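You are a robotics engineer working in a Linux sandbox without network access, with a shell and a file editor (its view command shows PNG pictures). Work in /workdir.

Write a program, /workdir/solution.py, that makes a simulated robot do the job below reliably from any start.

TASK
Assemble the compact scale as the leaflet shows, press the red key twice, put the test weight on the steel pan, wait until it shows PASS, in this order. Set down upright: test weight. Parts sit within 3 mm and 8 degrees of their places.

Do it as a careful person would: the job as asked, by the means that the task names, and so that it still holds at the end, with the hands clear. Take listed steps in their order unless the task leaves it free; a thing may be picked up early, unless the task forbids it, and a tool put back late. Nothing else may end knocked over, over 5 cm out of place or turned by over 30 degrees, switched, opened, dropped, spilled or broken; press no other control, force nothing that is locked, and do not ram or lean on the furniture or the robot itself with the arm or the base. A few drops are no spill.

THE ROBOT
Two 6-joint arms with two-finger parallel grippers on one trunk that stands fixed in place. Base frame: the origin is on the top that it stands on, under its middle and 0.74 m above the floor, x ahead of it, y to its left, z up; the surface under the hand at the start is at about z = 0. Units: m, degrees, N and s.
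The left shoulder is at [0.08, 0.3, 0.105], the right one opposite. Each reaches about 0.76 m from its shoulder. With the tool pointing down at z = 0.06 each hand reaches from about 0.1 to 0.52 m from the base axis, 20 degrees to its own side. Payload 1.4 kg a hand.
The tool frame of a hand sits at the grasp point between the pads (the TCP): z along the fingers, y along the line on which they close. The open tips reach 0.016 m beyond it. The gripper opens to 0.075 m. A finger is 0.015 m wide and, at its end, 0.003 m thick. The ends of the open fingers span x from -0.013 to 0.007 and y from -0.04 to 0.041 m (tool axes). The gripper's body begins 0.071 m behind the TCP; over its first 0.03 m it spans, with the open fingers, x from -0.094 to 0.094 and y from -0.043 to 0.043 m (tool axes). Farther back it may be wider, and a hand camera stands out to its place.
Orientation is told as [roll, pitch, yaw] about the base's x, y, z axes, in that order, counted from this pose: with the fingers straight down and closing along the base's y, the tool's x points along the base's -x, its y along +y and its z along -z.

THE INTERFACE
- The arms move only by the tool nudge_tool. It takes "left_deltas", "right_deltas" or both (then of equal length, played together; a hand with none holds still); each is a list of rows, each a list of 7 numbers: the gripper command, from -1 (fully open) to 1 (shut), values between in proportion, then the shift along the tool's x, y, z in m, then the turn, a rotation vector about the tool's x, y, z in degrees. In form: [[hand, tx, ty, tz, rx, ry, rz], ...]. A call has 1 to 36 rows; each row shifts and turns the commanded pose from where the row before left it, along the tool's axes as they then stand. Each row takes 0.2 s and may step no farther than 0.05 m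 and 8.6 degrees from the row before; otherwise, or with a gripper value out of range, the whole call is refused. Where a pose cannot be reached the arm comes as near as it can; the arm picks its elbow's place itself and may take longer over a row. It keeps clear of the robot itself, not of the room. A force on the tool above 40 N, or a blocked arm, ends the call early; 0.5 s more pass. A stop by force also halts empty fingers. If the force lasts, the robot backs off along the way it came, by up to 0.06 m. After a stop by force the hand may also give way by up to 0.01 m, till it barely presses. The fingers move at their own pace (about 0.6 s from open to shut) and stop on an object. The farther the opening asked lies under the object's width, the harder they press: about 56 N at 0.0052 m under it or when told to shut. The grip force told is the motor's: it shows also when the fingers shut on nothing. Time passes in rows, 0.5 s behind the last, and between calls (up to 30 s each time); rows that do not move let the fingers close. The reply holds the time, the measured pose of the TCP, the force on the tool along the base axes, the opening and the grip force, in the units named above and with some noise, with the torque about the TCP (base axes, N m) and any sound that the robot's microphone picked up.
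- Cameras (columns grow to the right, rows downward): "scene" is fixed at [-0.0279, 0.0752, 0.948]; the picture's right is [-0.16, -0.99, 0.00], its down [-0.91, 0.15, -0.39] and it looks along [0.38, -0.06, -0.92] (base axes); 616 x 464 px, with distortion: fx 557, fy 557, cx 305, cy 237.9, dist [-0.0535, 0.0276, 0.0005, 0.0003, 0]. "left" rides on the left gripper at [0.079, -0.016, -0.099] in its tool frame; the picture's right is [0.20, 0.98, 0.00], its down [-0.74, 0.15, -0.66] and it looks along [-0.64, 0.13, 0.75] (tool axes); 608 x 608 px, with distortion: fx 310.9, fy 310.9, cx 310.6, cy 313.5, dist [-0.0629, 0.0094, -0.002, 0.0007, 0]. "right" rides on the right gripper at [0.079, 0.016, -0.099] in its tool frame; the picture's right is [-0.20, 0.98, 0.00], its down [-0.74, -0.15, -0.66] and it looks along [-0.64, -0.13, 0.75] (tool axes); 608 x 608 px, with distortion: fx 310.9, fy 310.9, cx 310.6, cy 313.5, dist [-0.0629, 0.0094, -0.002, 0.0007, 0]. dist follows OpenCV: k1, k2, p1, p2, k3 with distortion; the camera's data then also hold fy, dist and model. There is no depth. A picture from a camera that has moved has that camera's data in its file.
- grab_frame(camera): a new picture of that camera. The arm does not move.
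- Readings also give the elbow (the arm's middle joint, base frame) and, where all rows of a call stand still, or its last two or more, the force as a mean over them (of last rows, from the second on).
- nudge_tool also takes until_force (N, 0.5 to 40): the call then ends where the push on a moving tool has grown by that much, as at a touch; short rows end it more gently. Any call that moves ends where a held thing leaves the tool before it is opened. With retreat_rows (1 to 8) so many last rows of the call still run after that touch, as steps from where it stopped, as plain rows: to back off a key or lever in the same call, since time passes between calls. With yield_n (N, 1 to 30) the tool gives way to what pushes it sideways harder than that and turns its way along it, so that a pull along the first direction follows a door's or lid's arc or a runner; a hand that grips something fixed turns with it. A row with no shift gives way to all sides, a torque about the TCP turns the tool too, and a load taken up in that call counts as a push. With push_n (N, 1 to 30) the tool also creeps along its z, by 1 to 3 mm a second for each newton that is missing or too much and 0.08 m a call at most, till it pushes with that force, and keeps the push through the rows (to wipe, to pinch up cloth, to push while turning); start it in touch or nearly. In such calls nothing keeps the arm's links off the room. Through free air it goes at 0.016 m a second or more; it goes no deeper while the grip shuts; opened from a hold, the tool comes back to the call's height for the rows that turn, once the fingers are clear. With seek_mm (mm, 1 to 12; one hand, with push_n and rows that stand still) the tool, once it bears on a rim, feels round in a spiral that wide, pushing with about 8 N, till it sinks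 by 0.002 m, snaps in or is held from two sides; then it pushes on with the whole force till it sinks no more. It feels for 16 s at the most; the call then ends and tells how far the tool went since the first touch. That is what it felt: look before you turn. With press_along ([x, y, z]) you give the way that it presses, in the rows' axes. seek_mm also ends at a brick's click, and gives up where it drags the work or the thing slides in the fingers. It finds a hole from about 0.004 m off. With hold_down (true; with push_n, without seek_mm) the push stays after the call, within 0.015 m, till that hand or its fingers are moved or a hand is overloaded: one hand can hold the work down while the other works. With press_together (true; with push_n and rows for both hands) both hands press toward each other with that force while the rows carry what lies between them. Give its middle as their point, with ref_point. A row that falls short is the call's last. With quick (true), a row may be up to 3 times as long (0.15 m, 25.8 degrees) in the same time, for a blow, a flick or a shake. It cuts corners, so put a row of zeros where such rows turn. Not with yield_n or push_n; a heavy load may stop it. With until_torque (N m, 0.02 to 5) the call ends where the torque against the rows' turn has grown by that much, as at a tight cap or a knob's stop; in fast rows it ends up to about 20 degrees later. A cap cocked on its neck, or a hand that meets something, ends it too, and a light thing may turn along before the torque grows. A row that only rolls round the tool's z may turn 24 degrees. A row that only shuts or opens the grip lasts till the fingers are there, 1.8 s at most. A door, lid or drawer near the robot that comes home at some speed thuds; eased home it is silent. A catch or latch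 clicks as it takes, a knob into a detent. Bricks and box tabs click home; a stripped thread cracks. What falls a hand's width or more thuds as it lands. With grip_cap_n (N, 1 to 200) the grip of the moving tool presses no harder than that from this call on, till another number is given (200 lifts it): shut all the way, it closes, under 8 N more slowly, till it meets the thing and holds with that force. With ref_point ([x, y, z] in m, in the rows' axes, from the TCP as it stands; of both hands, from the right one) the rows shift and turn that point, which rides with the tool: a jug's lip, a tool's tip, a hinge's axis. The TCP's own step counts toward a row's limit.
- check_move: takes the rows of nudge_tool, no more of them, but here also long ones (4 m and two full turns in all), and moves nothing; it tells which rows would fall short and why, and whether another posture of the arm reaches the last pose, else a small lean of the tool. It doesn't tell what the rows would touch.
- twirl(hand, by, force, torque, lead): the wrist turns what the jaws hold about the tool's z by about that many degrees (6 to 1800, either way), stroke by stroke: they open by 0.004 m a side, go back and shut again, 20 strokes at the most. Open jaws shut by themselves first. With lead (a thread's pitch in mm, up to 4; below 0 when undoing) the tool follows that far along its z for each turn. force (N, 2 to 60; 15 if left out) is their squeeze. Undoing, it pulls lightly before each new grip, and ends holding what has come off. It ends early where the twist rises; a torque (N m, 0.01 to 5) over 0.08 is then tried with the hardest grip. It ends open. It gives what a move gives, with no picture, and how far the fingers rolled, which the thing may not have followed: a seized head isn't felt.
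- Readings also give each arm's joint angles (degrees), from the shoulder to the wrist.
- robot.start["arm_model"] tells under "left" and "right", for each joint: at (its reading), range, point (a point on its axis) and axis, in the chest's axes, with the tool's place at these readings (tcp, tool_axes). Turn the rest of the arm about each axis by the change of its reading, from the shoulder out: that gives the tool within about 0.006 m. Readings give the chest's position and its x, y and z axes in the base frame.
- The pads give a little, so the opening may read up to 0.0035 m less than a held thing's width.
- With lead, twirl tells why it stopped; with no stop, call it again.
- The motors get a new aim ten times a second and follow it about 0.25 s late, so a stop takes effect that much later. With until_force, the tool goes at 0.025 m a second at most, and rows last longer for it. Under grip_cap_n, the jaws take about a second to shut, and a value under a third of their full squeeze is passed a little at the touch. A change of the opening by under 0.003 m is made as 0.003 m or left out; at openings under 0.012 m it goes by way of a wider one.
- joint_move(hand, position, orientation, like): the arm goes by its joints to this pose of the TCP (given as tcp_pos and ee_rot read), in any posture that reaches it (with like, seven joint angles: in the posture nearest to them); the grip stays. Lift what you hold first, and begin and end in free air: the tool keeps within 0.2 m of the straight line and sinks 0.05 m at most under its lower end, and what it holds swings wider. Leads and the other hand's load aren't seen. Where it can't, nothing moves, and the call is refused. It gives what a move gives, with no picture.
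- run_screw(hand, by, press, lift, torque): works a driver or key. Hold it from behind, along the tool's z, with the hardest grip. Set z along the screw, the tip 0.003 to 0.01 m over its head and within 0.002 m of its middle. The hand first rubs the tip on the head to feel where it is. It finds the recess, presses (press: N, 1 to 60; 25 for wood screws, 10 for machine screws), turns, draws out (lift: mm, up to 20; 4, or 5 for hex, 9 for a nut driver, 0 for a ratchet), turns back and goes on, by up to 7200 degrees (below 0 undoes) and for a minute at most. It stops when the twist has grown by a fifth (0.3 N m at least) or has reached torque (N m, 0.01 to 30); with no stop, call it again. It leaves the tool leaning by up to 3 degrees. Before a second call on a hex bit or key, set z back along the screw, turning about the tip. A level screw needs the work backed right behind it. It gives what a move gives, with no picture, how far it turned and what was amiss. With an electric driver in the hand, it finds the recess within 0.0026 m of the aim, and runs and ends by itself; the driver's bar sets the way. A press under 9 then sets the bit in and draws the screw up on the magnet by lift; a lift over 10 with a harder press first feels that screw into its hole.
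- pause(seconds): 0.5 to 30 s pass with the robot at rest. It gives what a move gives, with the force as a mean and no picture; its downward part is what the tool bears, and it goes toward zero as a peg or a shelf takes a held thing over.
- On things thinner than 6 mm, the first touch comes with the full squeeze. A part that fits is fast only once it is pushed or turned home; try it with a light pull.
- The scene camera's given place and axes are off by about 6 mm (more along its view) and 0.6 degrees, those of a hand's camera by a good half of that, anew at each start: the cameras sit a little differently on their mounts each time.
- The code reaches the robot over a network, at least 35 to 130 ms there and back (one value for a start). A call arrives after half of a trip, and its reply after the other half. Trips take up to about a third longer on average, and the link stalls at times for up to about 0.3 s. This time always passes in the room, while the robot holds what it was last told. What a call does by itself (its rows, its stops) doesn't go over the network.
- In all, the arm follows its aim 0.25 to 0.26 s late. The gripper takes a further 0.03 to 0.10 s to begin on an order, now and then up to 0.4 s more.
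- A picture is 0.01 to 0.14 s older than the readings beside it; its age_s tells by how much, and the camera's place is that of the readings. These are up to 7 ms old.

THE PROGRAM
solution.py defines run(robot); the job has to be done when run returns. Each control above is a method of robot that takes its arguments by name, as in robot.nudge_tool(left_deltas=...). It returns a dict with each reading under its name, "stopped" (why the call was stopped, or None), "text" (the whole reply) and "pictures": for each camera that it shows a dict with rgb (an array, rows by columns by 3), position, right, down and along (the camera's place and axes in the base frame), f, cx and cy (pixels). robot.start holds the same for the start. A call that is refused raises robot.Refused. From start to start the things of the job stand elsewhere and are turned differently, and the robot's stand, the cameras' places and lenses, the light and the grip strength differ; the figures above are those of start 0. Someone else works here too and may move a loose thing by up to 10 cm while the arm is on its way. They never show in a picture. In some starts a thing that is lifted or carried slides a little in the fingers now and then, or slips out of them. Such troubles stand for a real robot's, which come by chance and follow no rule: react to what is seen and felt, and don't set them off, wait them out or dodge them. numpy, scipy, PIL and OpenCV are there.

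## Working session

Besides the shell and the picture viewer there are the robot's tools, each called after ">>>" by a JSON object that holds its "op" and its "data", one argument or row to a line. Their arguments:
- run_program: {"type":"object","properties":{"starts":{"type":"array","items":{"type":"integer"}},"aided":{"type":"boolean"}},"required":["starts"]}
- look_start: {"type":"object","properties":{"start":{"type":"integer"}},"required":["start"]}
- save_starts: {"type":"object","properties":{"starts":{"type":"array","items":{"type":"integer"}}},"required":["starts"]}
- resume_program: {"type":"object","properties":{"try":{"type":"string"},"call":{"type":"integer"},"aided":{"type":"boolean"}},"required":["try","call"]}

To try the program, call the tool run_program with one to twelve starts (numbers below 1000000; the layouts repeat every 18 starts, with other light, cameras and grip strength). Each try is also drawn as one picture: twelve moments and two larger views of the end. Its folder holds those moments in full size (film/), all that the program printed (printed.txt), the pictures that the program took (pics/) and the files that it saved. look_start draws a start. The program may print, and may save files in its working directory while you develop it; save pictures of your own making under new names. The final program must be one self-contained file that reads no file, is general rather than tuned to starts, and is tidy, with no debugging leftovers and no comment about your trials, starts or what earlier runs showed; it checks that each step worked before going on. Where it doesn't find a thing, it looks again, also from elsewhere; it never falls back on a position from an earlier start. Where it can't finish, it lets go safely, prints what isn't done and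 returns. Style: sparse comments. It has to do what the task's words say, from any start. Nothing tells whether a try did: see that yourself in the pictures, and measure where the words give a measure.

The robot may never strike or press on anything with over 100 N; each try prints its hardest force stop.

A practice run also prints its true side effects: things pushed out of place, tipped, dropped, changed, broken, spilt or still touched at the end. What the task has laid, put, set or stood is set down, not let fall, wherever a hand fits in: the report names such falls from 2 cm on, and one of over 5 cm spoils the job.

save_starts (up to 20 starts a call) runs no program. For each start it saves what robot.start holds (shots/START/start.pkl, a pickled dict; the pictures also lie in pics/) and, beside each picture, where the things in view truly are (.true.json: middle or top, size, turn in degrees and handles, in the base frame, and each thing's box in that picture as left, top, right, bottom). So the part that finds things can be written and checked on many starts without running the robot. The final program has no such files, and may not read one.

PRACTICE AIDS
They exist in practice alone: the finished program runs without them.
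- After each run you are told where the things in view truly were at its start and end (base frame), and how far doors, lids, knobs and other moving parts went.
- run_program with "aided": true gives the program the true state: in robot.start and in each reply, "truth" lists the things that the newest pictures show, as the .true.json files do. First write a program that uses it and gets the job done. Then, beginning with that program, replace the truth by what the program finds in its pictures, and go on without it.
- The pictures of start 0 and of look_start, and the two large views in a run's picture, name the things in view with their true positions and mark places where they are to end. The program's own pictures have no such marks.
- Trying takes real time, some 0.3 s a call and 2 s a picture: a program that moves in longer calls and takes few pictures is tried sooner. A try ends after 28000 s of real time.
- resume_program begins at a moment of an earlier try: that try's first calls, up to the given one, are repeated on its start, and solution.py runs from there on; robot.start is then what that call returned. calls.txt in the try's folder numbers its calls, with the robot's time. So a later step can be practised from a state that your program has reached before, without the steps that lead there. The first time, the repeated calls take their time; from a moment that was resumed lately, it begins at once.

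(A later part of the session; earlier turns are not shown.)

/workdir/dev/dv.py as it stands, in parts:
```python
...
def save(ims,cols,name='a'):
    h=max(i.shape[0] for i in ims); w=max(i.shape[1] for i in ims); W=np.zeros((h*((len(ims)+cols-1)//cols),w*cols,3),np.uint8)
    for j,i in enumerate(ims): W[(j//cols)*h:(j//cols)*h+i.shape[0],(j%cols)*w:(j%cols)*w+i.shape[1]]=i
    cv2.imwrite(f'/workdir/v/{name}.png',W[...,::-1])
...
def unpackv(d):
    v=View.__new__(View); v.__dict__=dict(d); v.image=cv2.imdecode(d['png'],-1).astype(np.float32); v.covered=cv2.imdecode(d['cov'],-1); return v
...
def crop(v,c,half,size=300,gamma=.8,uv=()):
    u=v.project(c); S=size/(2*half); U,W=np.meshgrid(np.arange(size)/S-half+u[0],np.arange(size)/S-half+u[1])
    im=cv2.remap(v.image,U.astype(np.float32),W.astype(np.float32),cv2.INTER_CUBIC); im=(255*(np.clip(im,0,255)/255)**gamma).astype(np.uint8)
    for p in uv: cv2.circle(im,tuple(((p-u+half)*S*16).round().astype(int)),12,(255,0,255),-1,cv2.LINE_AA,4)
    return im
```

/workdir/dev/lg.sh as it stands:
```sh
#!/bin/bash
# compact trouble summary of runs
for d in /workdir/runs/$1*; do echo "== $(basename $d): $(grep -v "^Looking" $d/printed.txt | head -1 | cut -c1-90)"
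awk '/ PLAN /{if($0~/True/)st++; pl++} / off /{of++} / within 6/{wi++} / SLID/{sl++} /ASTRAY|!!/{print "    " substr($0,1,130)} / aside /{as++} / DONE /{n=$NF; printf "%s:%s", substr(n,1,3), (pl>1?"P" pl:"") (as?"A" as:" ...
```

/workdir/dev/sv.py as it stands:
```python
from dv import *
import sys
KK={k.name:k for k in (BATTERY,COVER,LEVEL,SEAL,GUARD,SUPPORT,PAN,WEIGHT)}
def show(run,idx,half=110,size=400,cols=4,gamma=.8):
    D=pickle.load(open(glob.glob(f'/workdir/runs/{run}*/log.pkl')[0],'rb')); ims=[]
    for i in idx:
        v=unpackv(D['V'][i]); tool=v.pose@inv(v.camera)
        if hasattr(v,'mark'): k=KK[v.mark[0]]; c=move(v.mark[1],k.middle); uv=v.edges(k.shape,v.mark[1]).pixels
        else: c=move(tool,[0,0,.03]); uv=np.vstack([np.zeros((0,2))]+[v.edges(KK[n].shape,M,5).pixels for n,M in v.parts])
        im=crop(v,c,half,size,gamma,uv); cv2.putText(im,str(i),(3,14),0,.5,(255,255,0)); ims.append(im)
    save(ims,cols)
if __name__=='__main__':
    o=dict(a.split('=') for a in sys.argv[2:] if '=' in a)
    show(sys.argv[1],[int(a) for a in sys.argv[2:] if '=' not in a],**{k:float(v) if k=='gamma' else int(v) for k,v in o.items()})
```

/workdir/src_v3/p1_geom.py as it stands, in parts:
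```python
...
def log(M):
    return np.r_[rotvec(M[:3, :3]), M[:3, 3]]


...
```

>>> {"op": "run_program", "data": {
  "starts": [1,4,6,8,9,10,21,23],
  "aided": true
}}

```text
start 1: the program ran to its end; ended at 712 s after 520 calls; force stops 0; side effects: none; picture: runs/029_start1/film.png
truly, at the start (base frame, m): dust seal middle [0.186, 0.159, 0.014], turned 114.0 degrees; steel pan middle [0.363, -0.123, 0.014], turned -90.0 degrees; pan guard middle [0.334, -0.227, 0.018], turned 63.0 degrees; penlight battery middle [0.323, 0.24, 0.016], turned 5.0 degrees; penlight battery middle [0.192, 0.256, 0.016], turned -9.0 degrees; battery cover middle [0.388, 0.117, 0.018], turned -115.0 degrees; bubble level middle [0.256, 0.273, 0.008], turned -180.0 degrees; pan support middle [0.265, -0.101, 0.016], turned 82.0 degrees; red key middle [0.255, -0.032, 0.031], slid to -0.0 (shut 0.0, open 0.002); test weight middle [0.222, -0.233, 0.042], turned -14.0 degrees; steel pan top [0.363, -0.123, 0.019], turned -90.0 degrees; compact scale middle [0.318, 0.002, 0.03], turned -90.0 degrees; scale job board middle [0.318, 0.002, 0.012], turned -90.0 degrees; grey key middle [0.232, -0.032, 0.031], slid to -0.0 (shut 0.0, open 0.002); leaflet middle [0.579, 0.009, 0.133], turned -90.0 degrees; duster middle [0.568, 0.702, 0.021], its own corners [[0.507, 0.675, 0.001], [0.473, 0.751, 0.004], [0.582, 0.651, 0.042], [0.623, 0.618, 0.001]], 21% lying open
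truly, at the end (base frame, m): steel pan middle [0.314, 0.002, 0.05], turned -90.0 degrees; pan guard middle [0.314, 0.002, 0.038], turned 90.0 degrees; battery cover middle [0.386, 0.002, 0.038], turned 90.0 degrees; bubble level middle [0.296, -0.04, 0.032], turned -12.0 degrees; red key middle [0.255, -0.032, 0.031], slid to -0.0 (shut 0.0, open 0.002); test weight middle [0.313, 0.001, 0.088], turned 173.0 degrees; steel pan top [0.314, 0.002, 0.055], turned -90.0 degrees; compact scale middle [0.318, 0.002, 0.03], turned -90.0 degrees; scale job board middle [0.318, 0.002, 0.012], turned -90.0 degrees; grey key middle [0.232, -0.032, 0.031], slid to -0.0 (shut 0.0, open 0.002); leaflet middle [0.579, 0.009, 0.133], turned -90.0 degrees; duster middle [0.568, 0.702, 0.021], its own corners [[0.507, 0.675, 0.001], [0.473, 0.751, 0.004], [0.582, 0.651, 0.042], [0.623, 0.618, 0.001]], 21% lying open
truly, parts that move: red key slides from 0 (shut) to 2 (open) mm: -0 at the start, -0 to 1.5 on the way, -0 at the end; grey key slides from 0 (shut) to 2 (open) mm: -0 at the start, -0 to -0 on the way, -0 at the end
The scale is assembled and shows PASS.
calls 520 views 136 t 711.9 real 1021

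start 4: the program ran to its end; ended at 748 s after 494 calls; force stops 0; side effects: none; picture: runs/029_start4/film.png
truly, at the start (base frame, m): dust seal middle [0.227, 0.156, 0.011], turned 101.0 degrees; steel pan middle [0.407, -0.107, 0.014], turned -77.0 degrees; pan guard middle [0.446, -0.267, 0.017], turned -32.0 degrees; penlight battery middle [0.244, 0.071, 0.016], turned -92.0 degrees; penlight battery middle [0.321, 0.239, 0.016], turned 128.0 degrees; battery cover middle [0.484, 0.187, 0.018], turned 70.0 degrees; bubble level middle [0.24, 0.212, 0.017], turned -161.0 degrees; pan support middle [0.312, -0.138, 0.016], turned 93.0 degrees; red key middle [0.305, -0.032, 0.031], slid to -0.0 (shut 0.0, open 0.002); test weight middle [0.286, -0.313, 0.019], turned 178.0 degrees; steel pan top [0.407, -0.107, 0.019], turned -77.0 degrees; compact scale middle [0.368, 0.002, 0.03], turned -90.0 degrees; grey key middle [0.282, -0.032, 0.031], slid to -0.0 (shut 0.0, open 0.002); scale job board middle [0.368, 0.002, 0.012], turned -90.0 degrees; leaflet middle [0.634, 0.046, 0.133], turned -90.0 degrees
truly, at the end (base frame, m): steel pan middle [0.364, 0.002, 0.05], turned -90.0 degrees; pan guard middle [0.364, 0.002, 0.038], turned -90.0 degrees; battery cover middle [0.436, 0.002, 0.038], turned -90.0 degrees; bubble level middle [0.346, -0.04, 0.032], turned -160.0 degrees; red key middle [0.305, -0.032, 0.031], slid to -0.0 (shut 0.0, open 0.002); test weight middle [0.364, 0.002, 0.088], turned -83.0 degrees; steel pan top [0.364, 0.002, 0.055], turned -90.0 degrees; compact scale middle [0.368, 0.002, 0.03], turned -90.0 degrees; grey key middle [0.282, -0.032, 0.031], slid to -0.0 (shut 0.0, open 0.002); scale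 job board middle [0.368, 0.002, 0.012], turned -90.0 degrees; leaflet middle [0.634, 0.046, 0.133], turned -90.0 degrees
truly, parts that move: red key slides from 0 (shut) to 2 (open) mm: -0 at the start, -0 to 1.5 on the way, -0 at the end; grey key slides from 0 (shut) to 2 (open) mm: -0 at the start, -0 to -0 on the way, -0 at the end
The scale is assembled and shows PASS.
calls 494 views 129 t 747.8 real 1016

start 6: the program ran to its end; ended at 1050 s after 702 calls; force stops 0; side effects: none; picture: runs/029_start6/film.png
truly, at the start (base frame, m): dust seal middle [0.287, -0.088, 0.014], turned 73.0 degrees; steel pan middle [0.402, -0.116, 0.014], turned -18.0 degrees; pan guard middle [0.389, -0.236, 0.018], turned -16.0 degrees; penlight battery middle [0.172, 0.057, 0.013], turned -6.0 degrees; penlight battery middle [0.25, 0.184, 0.016], turned -166.0 degrees; battery cover middle [0.436, 0.15, 0.018], turned -105.0 degrees; bubble level middle [0.169, 0.097, 0.008], turned -88.0 degrees; pan support middle [0.17, -0.24, 0.009], turned 46.0 degrees; red key middle [0.255, -0.032, 0.031], slid to -0.0 (shut 0.0, open 0.002); test weight middle [0.281, -0.175, 0.042], turned 73.0 degrees; steel pan top [0.402, -0.116, 0.019], turned -18.0 degrees; compact scale middle [0.318, 0.002, 0.03], turned -90.0 degrees; grey key middle [0.232, -0.032, 0.031], slid to -0.0 (shut 0.0, open 0.002); scale job board middle [0.318, 0.002, 0.012], turned -90.0 degrees; leaflet middle [0.578, 0.002, 0.133], turned -90.0 degrees
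truly, at the end (base frame, m): dust seal middle [0.288, 0.013, 0.044], turned -104.0 degrees; steel pan middle [0.402, -0.116, 0.014], turned -18.0 degrees; pan guard middle [0.389, -0.236, 0.018], turned -16.0 degrees; battery cover middle [0.386, 0.002, 0.038], turned -90.0 degrees; bubble level middle [0.296, -0.04, 0.032], turned -165.0 degrees; pan support middle [0.169, -0.241, 0.008], turned 46.0 degrees; red key middle [0.255, -0.032, 0.031], slid to -0.0 (shut 0.0, open 0.002); test weight middle [0.281, -0.175, 0.042], turned 73.0 degrees; steel pan top [0.402, -0.116, 0.019], turned -18.0 degrees; compact scale middle [0.318, 0.002, 0.03], turned -90.0 degrees; scale job board middle [0.318, 0.002, 0.012], turned -90.0 degrees; grey key middle [0.232, -0.032, 0.031], slid to -0.0 (shut 0.0, open 0.002); leaflet middle [0.578, 0.002, 0.133], turned -90.0 degrees
truly, parts that move: red key slides from 0 (shut) to 2 (open) mm: -0 at the start, -0 to -0 on the way, -0 at the end; grey key slides from 0 (shut) to 2 (open) mm: -0 at the start, -0 to -0 on the way, -0 at the end
Looking again: the battery is not where it was.
Looking again: the dust seal is not where it was.
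Looking again: there is no way to take the dust seal.
Looking again: the dust seal is not where it was.
Stopped: the dust seal cannot be found. Not done: fit the dust seal; fit the pan guard; fit the pan support; fit the steel pan; press the red key; press the red key again; put the test weight on the pan; wait for PASS.
calls 702 views 192 t 1049.8 real 1635

start 8: the program ran to its end; ended at 606 s after 470 calls; force stops 0; side effects: none; picture: runs/029_start8/film.png
truly, at the start (base frame, m): dust seal middle [0.18, 0.014, 0.012], turned 70.0 degrees; steel pan middle [0.363, -0.123, 0.014], turned -90.0 degrees; pan guard middle [0.37, -0.25, 0.018], turned 164.0 degrees; penlight battery middle [0.175, 0.308, 0.007], turned 34.0 degrees; penlight battery middle [0.227, 0.184, 0.016], turned -122.0 degrees; battery cover middle [0.351, 0.116, 0.018], turned 101.0 degrees; bubble level middle [0.294, 0.198, 0.017], turned 150.0 degrees; pan support middle [0.253, -0.123, 0.019], turned -90.0 degrees; red key middle [0.255, -0.032, 0.031], slid to -0.0 (shut 0.0, open 0.002); test weight middle [0.211, -0.193, 0.042], turned -23.0 degrees; steel pan top [0.363, -0.123, 0.019], turned -90.0 degrees; compact scale middle [0.318, 0.002, 0.03], turned -90.0 degrees; leaflet middle [0.578, 0.053, 0.133], turned -89.0 degrees; scale job board middle [0.318, 0.002, 0.012], turned -90.0 degrees; grey key middle [0.232, -0.032, 0.031], slid to -0.0 (shut 0.0, open 0.002); duster middle [0.568, 0.702, 0.021], its own corners [[0.507, 0.675, 0.001], [0.473, 0.751, 0.004], [0.582, 0.651, 0.042], [0.623, 0.618, 0.001]], 21% lying open
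truly, at the end (base frame, m): steel pan middle [0.314, 0.002, 0.05], turned -90.0 degrees; pan guard middle [0.314, 0.002, 0.038], turned 90.0 degrees; battery cover middle [0.386, 0.002, 0.038], turned 90.0 degrees; bubble level middle [0.296, -0.04, 0.032], turned 172.0 degrees; red key middle [0.255, -0.032, 0.031], slid to -0.0 (shut 0.0, open 0.002); test weight middle [0.314, 0.002, 0.088], turned -28.0 degrees; steel pan top [0.314, 0.002, 0.055], turned -90.0 degrees; compact scale middle [0.318, 0.002, 0.03], turned -90.0 degrees; leaflet middle [0.578, 0.053, 0.133], turned -89.0 degrees; scale job board middle [0.318, 0.002, 0.012], turned -90.0 degrees; grey key middle [0.232, -0.032, 0.031], slid to -0.0 (shut 0.0, open 0.002); duster middle [0.568, 0.702, 0.021], its own corners [[0.507, 0.675, 0.001], [0.473, 0.751, 0.004], [0.582, 0.651, 0.042], [0.623, 0.618, 0.001]], 21% lying open
truly, parts that move: red key slides from 0 (shut) to 2 (open) mm: -0 at the start, -0 to 1.5 on the way, -0 at the end; grey key slides from 0 (shut) to 2 (open) mm: -0 at the start, -0 to -0 on the way, -0 at the end
Looking again: the battery has slipped from the hand.
The scale is assembled and shows PASS.
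calls 470 views 124 t 605.8 real 857

start 9: the program ran to its end; ended at 646 s after 434 calls; force stops 0; side effects: none; picture: runs/029_start9/film.png
truly, at the start (base frame, m): dust seal middle [0.246, 0.242, 0.014], turned -40.0 degrees; steel pan middle [0.413, -0.073, 0.014], turned -90.0 degrees; pan guard middle [0.456, -0.16, 0.018], turned 146.0 degrees; penlight battery middle [0.254, 0.178, 0.016], turned 57.0 degrees; penlight battery middle [0.369, 0.19, 0.016], turned -35.0 degrees; battery cover middle [0.478, 0.272, 0.018], turned -133.0 degrees; bubble level middle [0.242, 0.1, 0.017], turned 172.0 degrees; pan support middle [0.247, -0.08, 0.016], turned -124.0 degrees; red key middle [0.305, 0.018, 0.031], slid to -0.0 (shut 0.0, open 0.002); test weight middle [0.363, -0.193, 0.042], turned -145.0 degrees; steel pan top [0.413, -0.073, 0.019], turned -90.0 degrees; compact scale middle [0.368, 0.052, 0.03], turned -90.0 degrees; scale job board middle [0.368, 0.052, 0.012], turned -90.0 degrees; grey key middle [0.282, 0.018, 0.031], slid to -0.0 (shut 0.0, open 0.002); leaflet middle [0.628, 0.052, 0.133], turned -90.0 degrees
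truly, at the end (base frame, m): steel pan middle [0.364, 0.052, 0.05], turned -90.0 degrees; pan guard middle [0.364, 0.052, 0.038], turned 90.0 degrees; battery cover middle [0.436, 0.052, 0.038], turned 90.0 degrees; bubble level middle [0.346, 0.01, 0.032], turned 128.0 degrees; red key middle [0.305, 0.018, 0.031], slid to -0.0 (shut 0.0, open 0.002); test weight middle [0.365, 0.051, 0.088], turned 124.0 degrees; steel pan top [0.364, 0.052, 0.055], turned -90.0 degrees; compact scale middle [0.368, 0.052, 0.03], turned -90.0 degrees; scale job board middle [0.368, 0.052, 0.012], turned -90.0 degrees; grey key middle [0.282, 0.018, 0.031], slid to -0.0 (shut 0.0, open 0.002); leaflet middle [0.628, 0.052, 0.133], turned -90.0 degrees
truly, parts that move: red key slides from 0 (shut) to 2 (open) mm: -0 at the start, -0 to 1.5 on the way, -0 at the end; grey key slides from 0 (shut) to 2 (open) mm: -0 at the start, -0 to -0 on the way, -0 at the end
The scale is assembled and shows PASS.
calls 434 views 117 t 645.6 real 859

start 10: the program ran to its end; ended at 557 s after 407 calls; force stops 0; side effects: none; picture: runs/029_start10/film.png
truly, at the start (base frame, m): dust seal middle [0.227, 0.293, 0.011], turned 145.0 degrees; steel pan middle [0.454, -0.068, 0.014], turned -176.0 degrees; pan guard middle [0.445, -0.158, 0.018], turned -94.0 degrees; penlight battery middle [0.383, 0.3, 0.016], turned -84.0 degrees; penlight battery middle [0.25, 0.25, 0.016], turned 176.0 degrees; battery cover middle [0.47, 0.196, 0.018], turned -10.0 degrees; bubble level middle [0.239, 0.172, 0.017], turned -71.0 degrees; pan support middle [0.335, -0.13, 0.016], turned -83.0 degrees; red key middle [0.305, 0.018, 0.031], slid to -0.0 (shut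 0.0, open 0.002); test weight middle [0.27, -0.2, 0.042], turned -25.0 degrees; steel pan top [0.454, -0.068, 0.019], turned -176.0 degrees; compact scale middle [0.368, 0.052, 0.03], turned -90.0 degrees; scale job board middle [0.368, 0.052, 0.012], turned -90.0 degrees; grey key middle [0.282, 0.018, 0.031], slid to -0.0 (shut 0.0, open 0.002); leaflet middle [0.622, 0.066, 0.133], turned -91.0 degrees
truly, at the end (base frame, m): steel pan middle [0.364, 0.052, 0.05], turned 90.0 degrees; pan guard middle [0.364, 0.052, 0.038], turned -90.0 degrees; battery cover middle [0.436, 0.052, 0.038], turned -91.0 degrees; bubble level middle [0.346, 0.01, 0.032], turned -59.0 degrees; red key middle [0.305, 0.018, 0.031], slid to -0.0 (shut 0.0, open 0.002); test weight middle [0.364, 0.055, 0.088], turned -172.0 degrees; steel pan top [0.364, 0.052, 0.055], turned 90.0 degrees; compact scale middle [0.368, 0.052, 0.03], turned -90.0 degrees; scale job board middle [0.368, 0.052, 0.012], turned -90.0 degrees; grey key middle [0.282, 0.018, 0.031], slid to -0.0 (shut 0.0, open 0.002); leaflet middle [0.622, 0.066, 0.133], turned -91.0 degrees
truly, parts that move: red key slides from 0 (shut) to 2 (open) mm: -0 at the start, -0 to 1.5 on the way, -0 at the end; grey key slides from 0 (shut) to 2 (open) mm: -0 at the start, -0 to -0 on the way, -0 at the end
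The scale is assembled and shows PASS.
calls 407 views 110 t 557.0 real 752

start 21: the program ran to its end; ended at 721 s after 518 calls; force stops 0; side effects: none; picture: runs/029_start21/film.png
truly, at the start (base frame, m): dust seal middle [0.218, 0.199, 0.014], turned -97.0 degrees; steel pan middle [0.363, -0.073, 0.014], turned -90.0 degrees; pan guard middle [0.4, -0.21, 0.018], turned -65.0 degrees; penlight battery middle [0.119, 0.13, 0.007], turned -85.0 degrees; penlight battery middle [0.3, 0.308, 0.016], turned -135.0 degrees; battery cover middle [0.433, 0.185, 0.018], turned 15.0 degrees; bubble level middle [0.227, 0.278, 0.017], turned 95.0 degrees; pan support middle [0.193, -0.05, 0.016], turned 95.0 degrees; red key middle [0.255, 0.018, 0.031], slid to -0.0 (shut 0.0, open 0.002); test weight middle [0.189, -0.143, 0.042], turned -116.0 degrees; steel pan top [0.363, -0.073, 0.019], turned -90.0 degrees; compact scale middle [0.318, 0.052, 0.03], turned -90.0 degrees; scale job board middle [0.318, 0.052, 0.012], turned -90.0 degrees; leaflet middle [0.584, 0.043, 0.133], turned -89.0 degrees; grey key middle [0.232, 0.018, 0.031], slid to -0.0 (shut 0.0, open 0.002)
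truly, at the end (base frame, m): steel pan middle [0.314, 0.052, 0.05], turned -90.0 degrees; pan guard middle [0.315, 0.053, 0.038], turned -90.0 degrees; battery cover middle [0.386, 0.052, 0.038], turned -90.0 degrees; bubble level middle [0.296, 0.011, 0.032], turned 64.0 degrees; red key middle [0.255, 0.019, 0.031], slid to -0.0 (shut 0.0, open 0.002); test weight middle [0.314, 0.054, 0.088], turned -97.0 degrees; steel pan top [0.314, 0.052, 0.055], turned -90.0 degrees; compact scale middle [0.318, 0.053, 0.03], turned -90.0 degrees; scale job board middle [0.318, 0.052, 0.012], turned -90.0 degrees; leaflet middle [0.584, 0.043, 0.133], turned -89.0 degrees; grey key middle [0.232, 0.019, 0.031], slid to -0.0 (shut 0.0, open 0.002)
truly, parts that move: red key slides from 0 (shut) to 2 (open) mm: -0 at the start, -0 to 1.5 on the way, -0 at the end; grey key slides from 0 (shut) to 2 (open) mm: -0 at the start, -0 to -0 on the way, -0 at the end
Looking again: the battery is not where it was.
The scale is assembled and shows PASS.
calls 518 views 134 t 721.0 real 989

start 23: the program ran to its end; ended at 630 s after 421 calls; force stops 0; side effects: none; picture: runs/029_start23/film.png
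truly, at the start (base frame, m): dust seal middle [0.174, 0.154, 0.01], turned -118.0 degrees; steel pan middle [0.42, -0.124, 0.014], turned 51.0 degrees; pan guard middle [0.424, -0.235, 0.018], turned 162.0 degrees; penlight battery middle [0.246, 0.311, 0.007], turned -48.0 degrees; penlight battery middle [0.251, 0.208, 0.016], turned 55.0 degrees; battery cover middle [0.351, 0.277, 0.015], turned -29.0 degrees; bubble level middle [0.164, -0.082, 0.008], turned -88.0 degrees; pan support middle [0.31, -0.196, 0.016], turned 5.0 degrees; red key middle [0.255, -0.032, 0.031], slid to -0.0 (shut 0.0, open 0.002); test weight middle [0.223, -0.145, 0.042], turned -74.0 degrees; steel pan top [0.42, -0.124, 0.019], turned 51.0 degrees; compact scale middle [0.318, 0.002, 0.03], turned -90.0 degrees; leaflet middle [0.581, 0.071, 0.133], turned -91.0 degrees; scale job board middle [0.318, 0.002, 0.012], turned -90.0 degrees; grey key middle [0.232, -0.032, 0.031], slid to -0.0 (shut 0.0, open 0.002)
truly, at the end (base frame, m): steel pan middle [0.314, 0.001, 0.05], turned -90.0 degrees; pan guard middle [0.314, 0.001, 0.038], turned -89.0 degrees; battery cover middle [0.386, 0.001, 0.038], turned -90.0 degrees; bubble level middle [0.296, -0.041, 0.032], turned 55.0 degrees; red key middle [0.255, -0.032, 0.031], slid to -0.0 (shut 0.0, open 0.002); test weight middle [0.314, 0.003, 0.088], turned 172.0 degrees; steel pan top [0.314, 0.001, 0.055], turned -90.0 degrees; compact scale middle [0.318, 0.001, 0.03], turned -90.0 degrees; leaflet middle [0.581, 0.071, 0.133], turned -91.0 degrees; scale job board middle [0.318, 0.002, 0.012], turned -90.0 degrees; grey key middle [0.232, -0.032, 0.031], slid to -0.0 (shut 0.0, open 0.002); duster middle [0.568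, 0.702, 0.021], its own corners [[0.507, 0.675, 0.001], [0.473, 0.751, 0.004], [0.582, 0.651, 0.042], [0.623, 0.618, 0.001]], 21% lying open
truly, parts that move: red key slides from 0 (shut) to 2 (open) mm: -0 at the start, -0 to 1.5 on the way, -0 at the end; grey key slides from 0 (shut) to 2 (open) mm: -0 at the start, -0 to -0 on the way, -0 at the end
The scale is assembled and shows PASS.
calls 421 views 110 t 630.4 real 863
```

```bash
cd /workdir && bash dev/lg.sh 029 | grep -v "^==" | tr '\n' ' ' | cut -c1-2500; echo; awk '/DONE bubble/{p=1} p' runs/029_start6/log.txt | grep -v "align\|found [pt]" | cut -c1-160 | head -40
```

```text
bat: bat:P2A1 cov: lev:P2A1 sea:P2A1o5 gua:o3 sup:P2A1 pan: wei:  | rest P0 A0 o0 w0 S0 bat: bat: cov: lev: sea: gua: sup:o3 pan:o4 wei:  | rest P0 A0 o0 w0 S0     c72 v21 ASTRAY the battery is not where it was bat:o4     c173 v43 !! nudge_tool None [('left hand out of reach, approached as far as the arm can', "row 14 (row 14: the arm would meet the  bat:P4A1 cov:o7w4 lev: sea: gua: sup: pan: wei:  | rest P0 A0 o0 w0 S0 bat: bat: cov: lev:P3A1 sea: gua: sup: pan: wei:  | rest P0 A0 o0 w0 S0 bat: bat:P2A1 cov:o4w2 lev: sea: gua: sup:P2A1 pan: wei:P2A1  | rest P0 A0 o0 w0 S0 bat:     c107 v29 ASTRAY the battery is not where it was bat:P2A1 cov: lev:P2A1     c419 v112 ASTRAY the dust seal is not where it was     c465 v126 ASTRAY there is no way to take the dust seal     c566 v152 ASTRAY the dust seal is not where it was  | rest P3 A3 o18 w6 S0 bat:     c112 v31 !! nudge_tool stopped in row 7 (left hand): the held thing left the tool; the commanded pose is now the measured one []     c113 v31 ASTRAY the battery has slipped from the hand bat:P2 cov: lev: sea: gua: sup:o3 pan: wei:o3  | rest P0 A0 o0 w0 S0 bat: bat: cov:o5w4 lev: sea: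 gua: sup: pan: wei:o3  | rest P0 A0 o0 w0 S0 

c298 v77 DONE bubble level
c304 v79 inspect dust seal 0.89 226 [0.2 -0.3 0.3] err[0.2 -0.1 -0.4] tilt 0
c304 v79 inspect steel pan 0.99 231 [0.1 -0.3 0.2] err[0.3 -0.4 -0.3] tilt 0
c304 v79 inspect test weight 0.70 146 [-0.4 1.4 3.0] err[-0.5 0.8 1.3] tilt 0
c304 v79 PLAN dust seal right 0.83 False 30.00 14.00 [-5.9 1.1 47.8] [0.0 -0.1 -1.0]
c310 v80 hover True 0.93 113 [-0.1 -0.3 -0.1] [-0.1 0.2 -0.7]
c311 v80 down [0.1 -0.1 0.2 -1.3 0.1 -0.4]
c312 v80 shut 27.20 30.00 0.90
c315 v82 held True 0.95 0.66 64 [0.3 0.2 0.0 0.3 0.1 -0.4] 27.20 err[-0.1 0.4 -0.6] tilt 0
c321 v83 held True 0.94 0.52 50 [0.2 0.0 0.0 0.5 0.2 -0.5] 27.20 err[-0.7 1.0 -1.1] tilt 1
c321 v83 off [-0.7 -1.0 -0.4] [-0.3 -0.0 0.0]
c323 v84   wide 0.41 0.24
c323 v84 held True 0.91 0.41 41 [0.0 1.9 0.0 -0.1 0.2 0.6] 28.70 err[-0.6 0.4 0.0] tilt 6
c323 v84 within 6.50 [2.4 -0.6 3.7] [1.3 1.4 -0.0] [0.2 1.1 2.9] 
c324 v84 push 2 [1.4 -1.5 3.2] [1.2 1.6 -0.0] [-0.1 2.3 2.9] 
c326 v85   wide 0.28 0.28
c326 v85 held True 0.91 0.28 28 [0.0 0.6 -0.0 -0.0 -0.0 -1.2] 28.70 err[0.2 -0.0 -1.3] tilt 7
c326 v85 within 4.00 [2.2 -0.8 3.2] [1.5 1.3 -0.0] [0.2 1.1 2.0] 
c329 v86 held True 0.95 0.66 65 [-0.1 2.6 -0.1 0.0 0.2 0.5] 28.70 err[-0.1 0.3 0.3] tilt 5
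c329 v86 off [1.9 -0.7 -1.0] [0.6 0.8 -0.0]
c332 v87 held True 0.93 0.61 61 [-0.1 2.5 -0.1 0.1 0.2 0.6] 28.70 err[-0.5 0.1 0.7] tilt 5
c332 v87 off [0.5 2.1 0.4] [0.1 -0.1 -0.0]
c335 v88 held True 0.94 0.63 62 [-0.1 2.8 -0.1 0.0 0.2 0.7] 28.70 err[-0.6 0.6 0.4] tilt 4
c335 v88 off [0.4 0.6 -0.9] [0.0 0.3 -0.0]
c337 v89   wide 0.29 0.30
c337 v89 held True 0.93 0.29 28 [-0.0 1.8 0.0 -0.1 0.1 -0.1] 28.70 err[-0.2 0.1 -0.7] tilt 4
c337 v89 within 6.50 [1.7 0.4 3.7] [0.3 -0.3 -0.0] [-0.1 0.1 2.6] 
c340 v90 held True 0.94 0.65 63 [-0.2 2.8 -0.1 0.0 0.2 0.8] 28.70 err[0.1 0.5 -0.1] tilt 4
c340 v90 off [1.1 -0.3 -2.4] [-0.0 0.0 0.0]
c342 v91   wide 0.29 0.32
c342 v91 held True 0.92 0.29 28 [0.1 0.6 0.0 0.1 -0.0 -1.5] 28.70 err[0.5 -0.5 -2.0] tilt 6
c342 v91 within 6.50 [1.3 0.1 3.0] [0.1 -0.1 -0.0] [0.0 1.1 3.1] 
c346 v92 held True 0.94 0.52 49 [-0.1 1.7 -0.1 0.1 0.2 1.1] 28.70 err[0.1 0.2 1.0] tilt 6
c346 v92 off [1.1 1.0 -0.3] [-0.5 -1.0 0.0]
c348 v93   wide 0.23 0.24
c348 v93 held True 0.92 0.23 22 [0.0 0.8 0.0 -0.0 0.0 -0.5] 28.70 err[-0.4 0.1 -1.1] tilt 7
c348 v93 within 6.50 [0.3 -0.8 2.1] [0.3 -0.1 -0.0] [0.6 0.3 1.4] 
c353 v94 held True 0.94 0.60 58 [-0.1 1.8 -0.0 0.0 0.2 1.1] 28.70 err[-0.8 0.3 0.7] tilt 7
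c353 v94 off [2.0 -0.7 -0.8] [0.1 0.3 -0.0]
c356 v95 held True 0.95 0.59 57 [-0.0 1.8 -0.0 0.0 0.2 1.0] 28.70 err[-0.0 0.1 0.1] tilt 6
```

```bash
cd /workdir && grep -n "seal" runs/029_start6/log.txt | awk -F: '$1>100' | grep -v "found pan" | cut -d: -f2- | cut -c1-130 | tail -22; grep " aside" runs/029_start6/log.txt | tail -3; cd dev; python3 sv.py 029_start6 82 83 84 85 89 93 half=70 size=330 cols=3; python3 - <<'E'
from sv import *
D=pickle.load(open('/workdir/runs/029_start6/log.pkl','rb')); n=len(D['V'])
save([crop(unpackv(D['V'][i]),np.array([-.03,.011,.044]),70,330,.8) for i in (n-1,n-2,n-3)],3,'b')
print([t for t in D['V'][-1]['truth'] if 'seal' in t['name']])
E
```

```text
c261 v67 inspect dust seal 0.84 273 [0.1 -0.5 0.1] err[0.1 -0.2 -0.6] tilt 0
c304 v79 inspect dust seal 0.89 226 [0.2 -0.3 0.3] err[0.2 -0.1 -0.4] tilt 0
c304 v79 PLAN dust seal right 0.83 False 30.00 14.00 [-5.9 1.1 47.8] [0.0 -0.1 -1.0]
c381 v102 inspect dust seal 0.89 216 [0.9 1.7 0.2] err[0.2 0.4 -0.5] tilt 0
c381 v102 PLAN dust seal right 0.83 False 30.00 14.00 [-4.4 0.2 48.0] [0.0 0.0 -1.0]
c419 v112 inspect dust seal 0.00 0 [-0.4 1.0 0.0] err[3.6 -80.0 -20.7] tilt 0
c419 v112 ASTRAY the dust seal is not where it was
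c453 v122 flat dust seal None None
c465 v126 found dust seal 0.66 err[0.7 0.0 -0.8] tilt 0
c465 v126 ASTRAY there is no way to take the dust seal
c499 v136 flat dust seal None None
c511 v140 found dust seal 0.67 err[0.6 -0.0 -0.7] tilt 0
c519 v142 inspect dust seal 0.70 179 [0.1 -0.2 0.0] err[0.7 -0.3 -0.6] tilt 0
c519 v142 PLAN dust seal left 1.53 False 30.00 14.00 [-3.5 0.0 48.0] [0.0 0.0 -1.0]
c566 v152 inspect dust seal 0.00 0 [0.6 -1.5 -0.2] err[46.6 97.5 -30.9] tilt 90
c566 v152 ASTRAY the dust seal is not where it was
c598 v162 flat dust seal None None
c612 v166 found dust seal None None
c643 v175 flat dust seal None None
c657 v179 found dust seal None None
c686 v187 flat dust seal None None
c700 v191 found dust seal None None
c373 v100 aside [-30.8 -90.3 13.2]
c411 v110 aside [-2.0 -106.0 9.0]
c558 v150 aside [16.0 110.0 9.0]
[{'name': 'dust seal', 'centre': [0.288, 0.013, 0.044], 'size': [0.03, 0.03, 0.009], 'yaw': -104.0, 'tilt': 90, 'foot_top_z': [0.022, 0.065]}]
```

View /workdir/v/a.png

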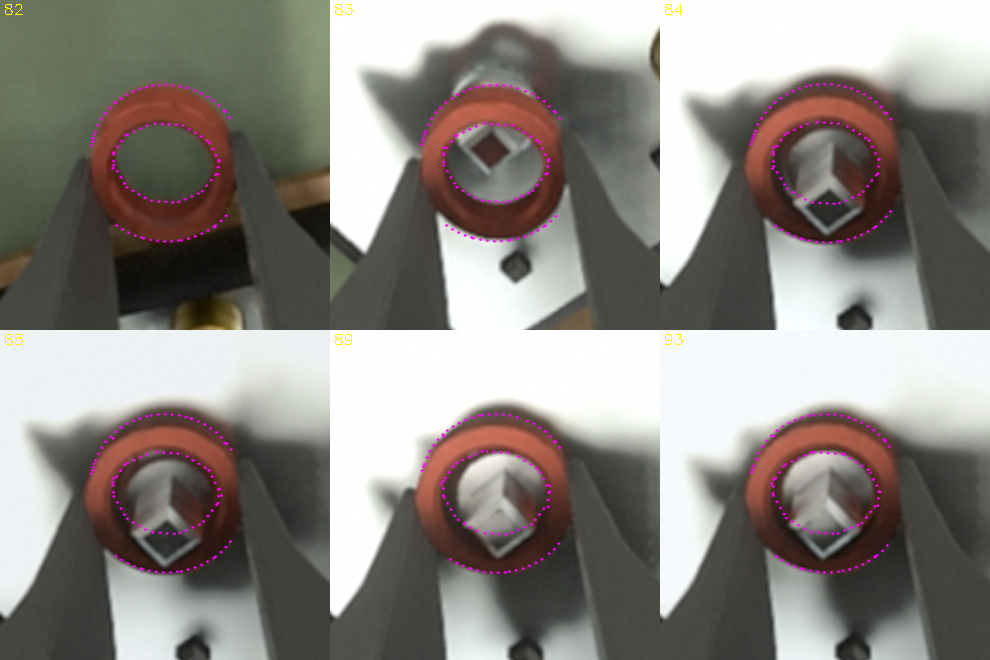

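View /workdir/v/b.png

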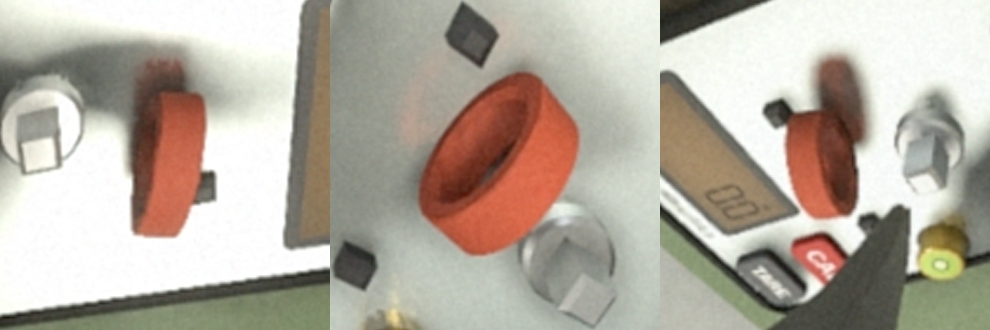

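```bash
cd /workdir && awk '/^c519/{p=1} /^c566/{p=0} p' runs/029_start6/log.txt | grep -v "align\|inspect\| off \|wide" | cut -c1-125 | head -22; echo; awk '/DONE bubble/{p=1} /DONE dust/{p=0} p' runs/029_start1/log.txt | grep "PLAN\|shut\|held\|within\|off\|aside" | cut -c1-125 | head -14; echo; grep -A12 "PLAN pan support" runs/029_start1/log.txt | grep "PLAN\|aside\| off" | cut -c1-125; grep -B4 -A6 '!!' runs/029_start21/log.txt | grep -v align | cut -c1-250
```

```text
c519 v142 PLAN dust seal left 1.53 False 30.00 14.00 [-3.5 0.0 48.0] [0.0 0.0 -1.0]
c525 v143 hover True 0.67 84 [-0.6 -0.2 0.4] [-1.4 0.4 1.0]
c531 v143 down [-0.3 -0.2 -0.1 -0.4 0.4 -0.3]
c532 v143 shut 27.70 30.00 0.90
c535 v145 held True 0.96 0.69 65 [-0.3 0.5 0.0 0.4 0.3 -0.4] 27.60 err[-0.4 -0.5 0.0] tilt 0
c541 v146 held True 0.98 0.00 0 [0.0 0.1 0.0 0.0 0.1 -0.0] 27.40 err[26.0 -9.9 12.4] tilt 90
c546 v147 held True 0.97 0.00 0 [0.0 0.0 -0.0 -0.0 -0.0 -0.0] 27.40 err[24.9 -10.8 15.8] tilt 90
c549 v148 held True 0.98 0.00 0 [0.0 0.0 0.0 0.0 0.0 0.1] 27.40 err[25.3 -9.3 12.4] tilt 90
c552 v149 held True 0.98 0.00 0 [-0.0 0.1 -0.0 -0.0 -0.0 -0.0] 27.40 err[25.2 -9.7 12.5] tilt 90
c555 v150 held True 0.86 0.00 0 [-0.0 0.1 0.0 -0.0 0.1 -0.1] 27.40 err[48.3 98.1 -13.4] tilt 90
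c558 v150 aside [16.0 110.0 9.0]

c251 v66 PLAN dust seal left 0.83 False 30.00 14.00 [-3.5 0.0 48.0] [-0.0 -0.0 -1.0]
c259 v67 shut 25.20 30.00 2.10
c262 v69 held True 0.85 0.01 1 [-0.0 0.1 0.0 -0.0 0.1 -0.4] 26.40 err[-0.1 -0.2 23.2] tilt 0
c266 v70 held True 0.98 0.00 0 [0.0 0.0 -0.0 -0.0 0.0 -0.4] 26.40 err[126.8 -156.1 41.6] tilt 0
c266 v70 off [-1.2 -0.1 -2.3] [0.4 0.6 -0.0]
c269 v71 held True 0.98 0.00 0 [-0.0 -0.0 -0.0 0.0 -0.0 0.1] 26.40 err[129.0 -156.0 44.3] tilt 0
c269 v71 off [1.0 -0.0 -0.1] [0.1 -0.0 -0.0]
c272 v72 held True 0.98 0.00 0 [-0.0 0.0 0.0 -0.0 0.0 -0.2] 26.40 err[127.6 -155.1 41.9] tilt 0
c272 v72 off [-0.4 0.9 -2.2] [0.2 0.1 -0.0]
c275 v73 held True 0.98 0.00 0 [0.0 0.0 -0.0 -0.0 0.0 -0.1] 26.40 err[127.5 -155.0 44.2] tilt 0
c275 v73 off [-0.5 1.0 0.0] [0.2 0.1 -0.0]
c278 v74 held True 0.94 0.03 3 [0.0 -0.0 -0.0 0.0 0.0 0.1] 26.40 err[-2.3 3.1 12.7] tilt 0
c281 v74 aside [-132.3 157.0 8.8]
c289 v76 PLAN dust seal left 0.95 False 30.00 14.00 [-0.6 2.0 47.4] [0.1 -0.0 -1.0]

c369 v98 PLAN pan support right 5.12 True 67.00 14.00 [-19.5 -202.0 31.5] [-0.0 0.0 -1.0]
c386 v102 aside [-20.0 -202.0 9.0]
c394 v104 PLAN pan support right 0.99 False 16.00 14.00 [-3.5 -0.0 60.0] [-0.0 -0.0 -1.0]
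c411 v108 off [-0.5 -0.4 -1.0] [-0.1 0.3 -0.1]
c156 v43 inspect dust seal 0.90 193 [0.3 0.6 -0.4] err[0.2 0.8 -0.4] tilt 0
c156 v43 inspect bubble level 1.00 37 [1.1 0.8 -0.5] err[1.0 1.3 -0.4] tilt 0
c156 v43 PLAN battery left 8.30 True 14.00 14.00 [25.5 122.1 25.8] [-0.0 0.5 -0.9]
c158 v43 PLAN battery left 11.82 True 14.00 6.00 [25.5 122.1 25.8] [-0.1 0.5 -0.8]
c173 v43 !! nudge_tool None [('left hand out of reach, approached as far as the arm can', "row 14 (row 14: the arm would meet the robot's body; short by 0.003 m and 1.0 degrees)")]
c173 v43 SAYS ["left hand out of reach, approached as far as the arm can: row 14 (row 14: the arm would meet the robot's body; short by 0.003 m and 1.0 degrees)"] []
c173 v43 PLAN battery left 11.93 True 50.00 14.00 [22.0 116.5 28.5] [-0.4 -0.0 -0.9]
c179 v44 hover True 0.84 83 [0.1 0.1 0.1] [1.4 -0.1 -0.7]
c180 v44 down [-0.1 0.2 0.0 -1.1 0.0 0.9]
```

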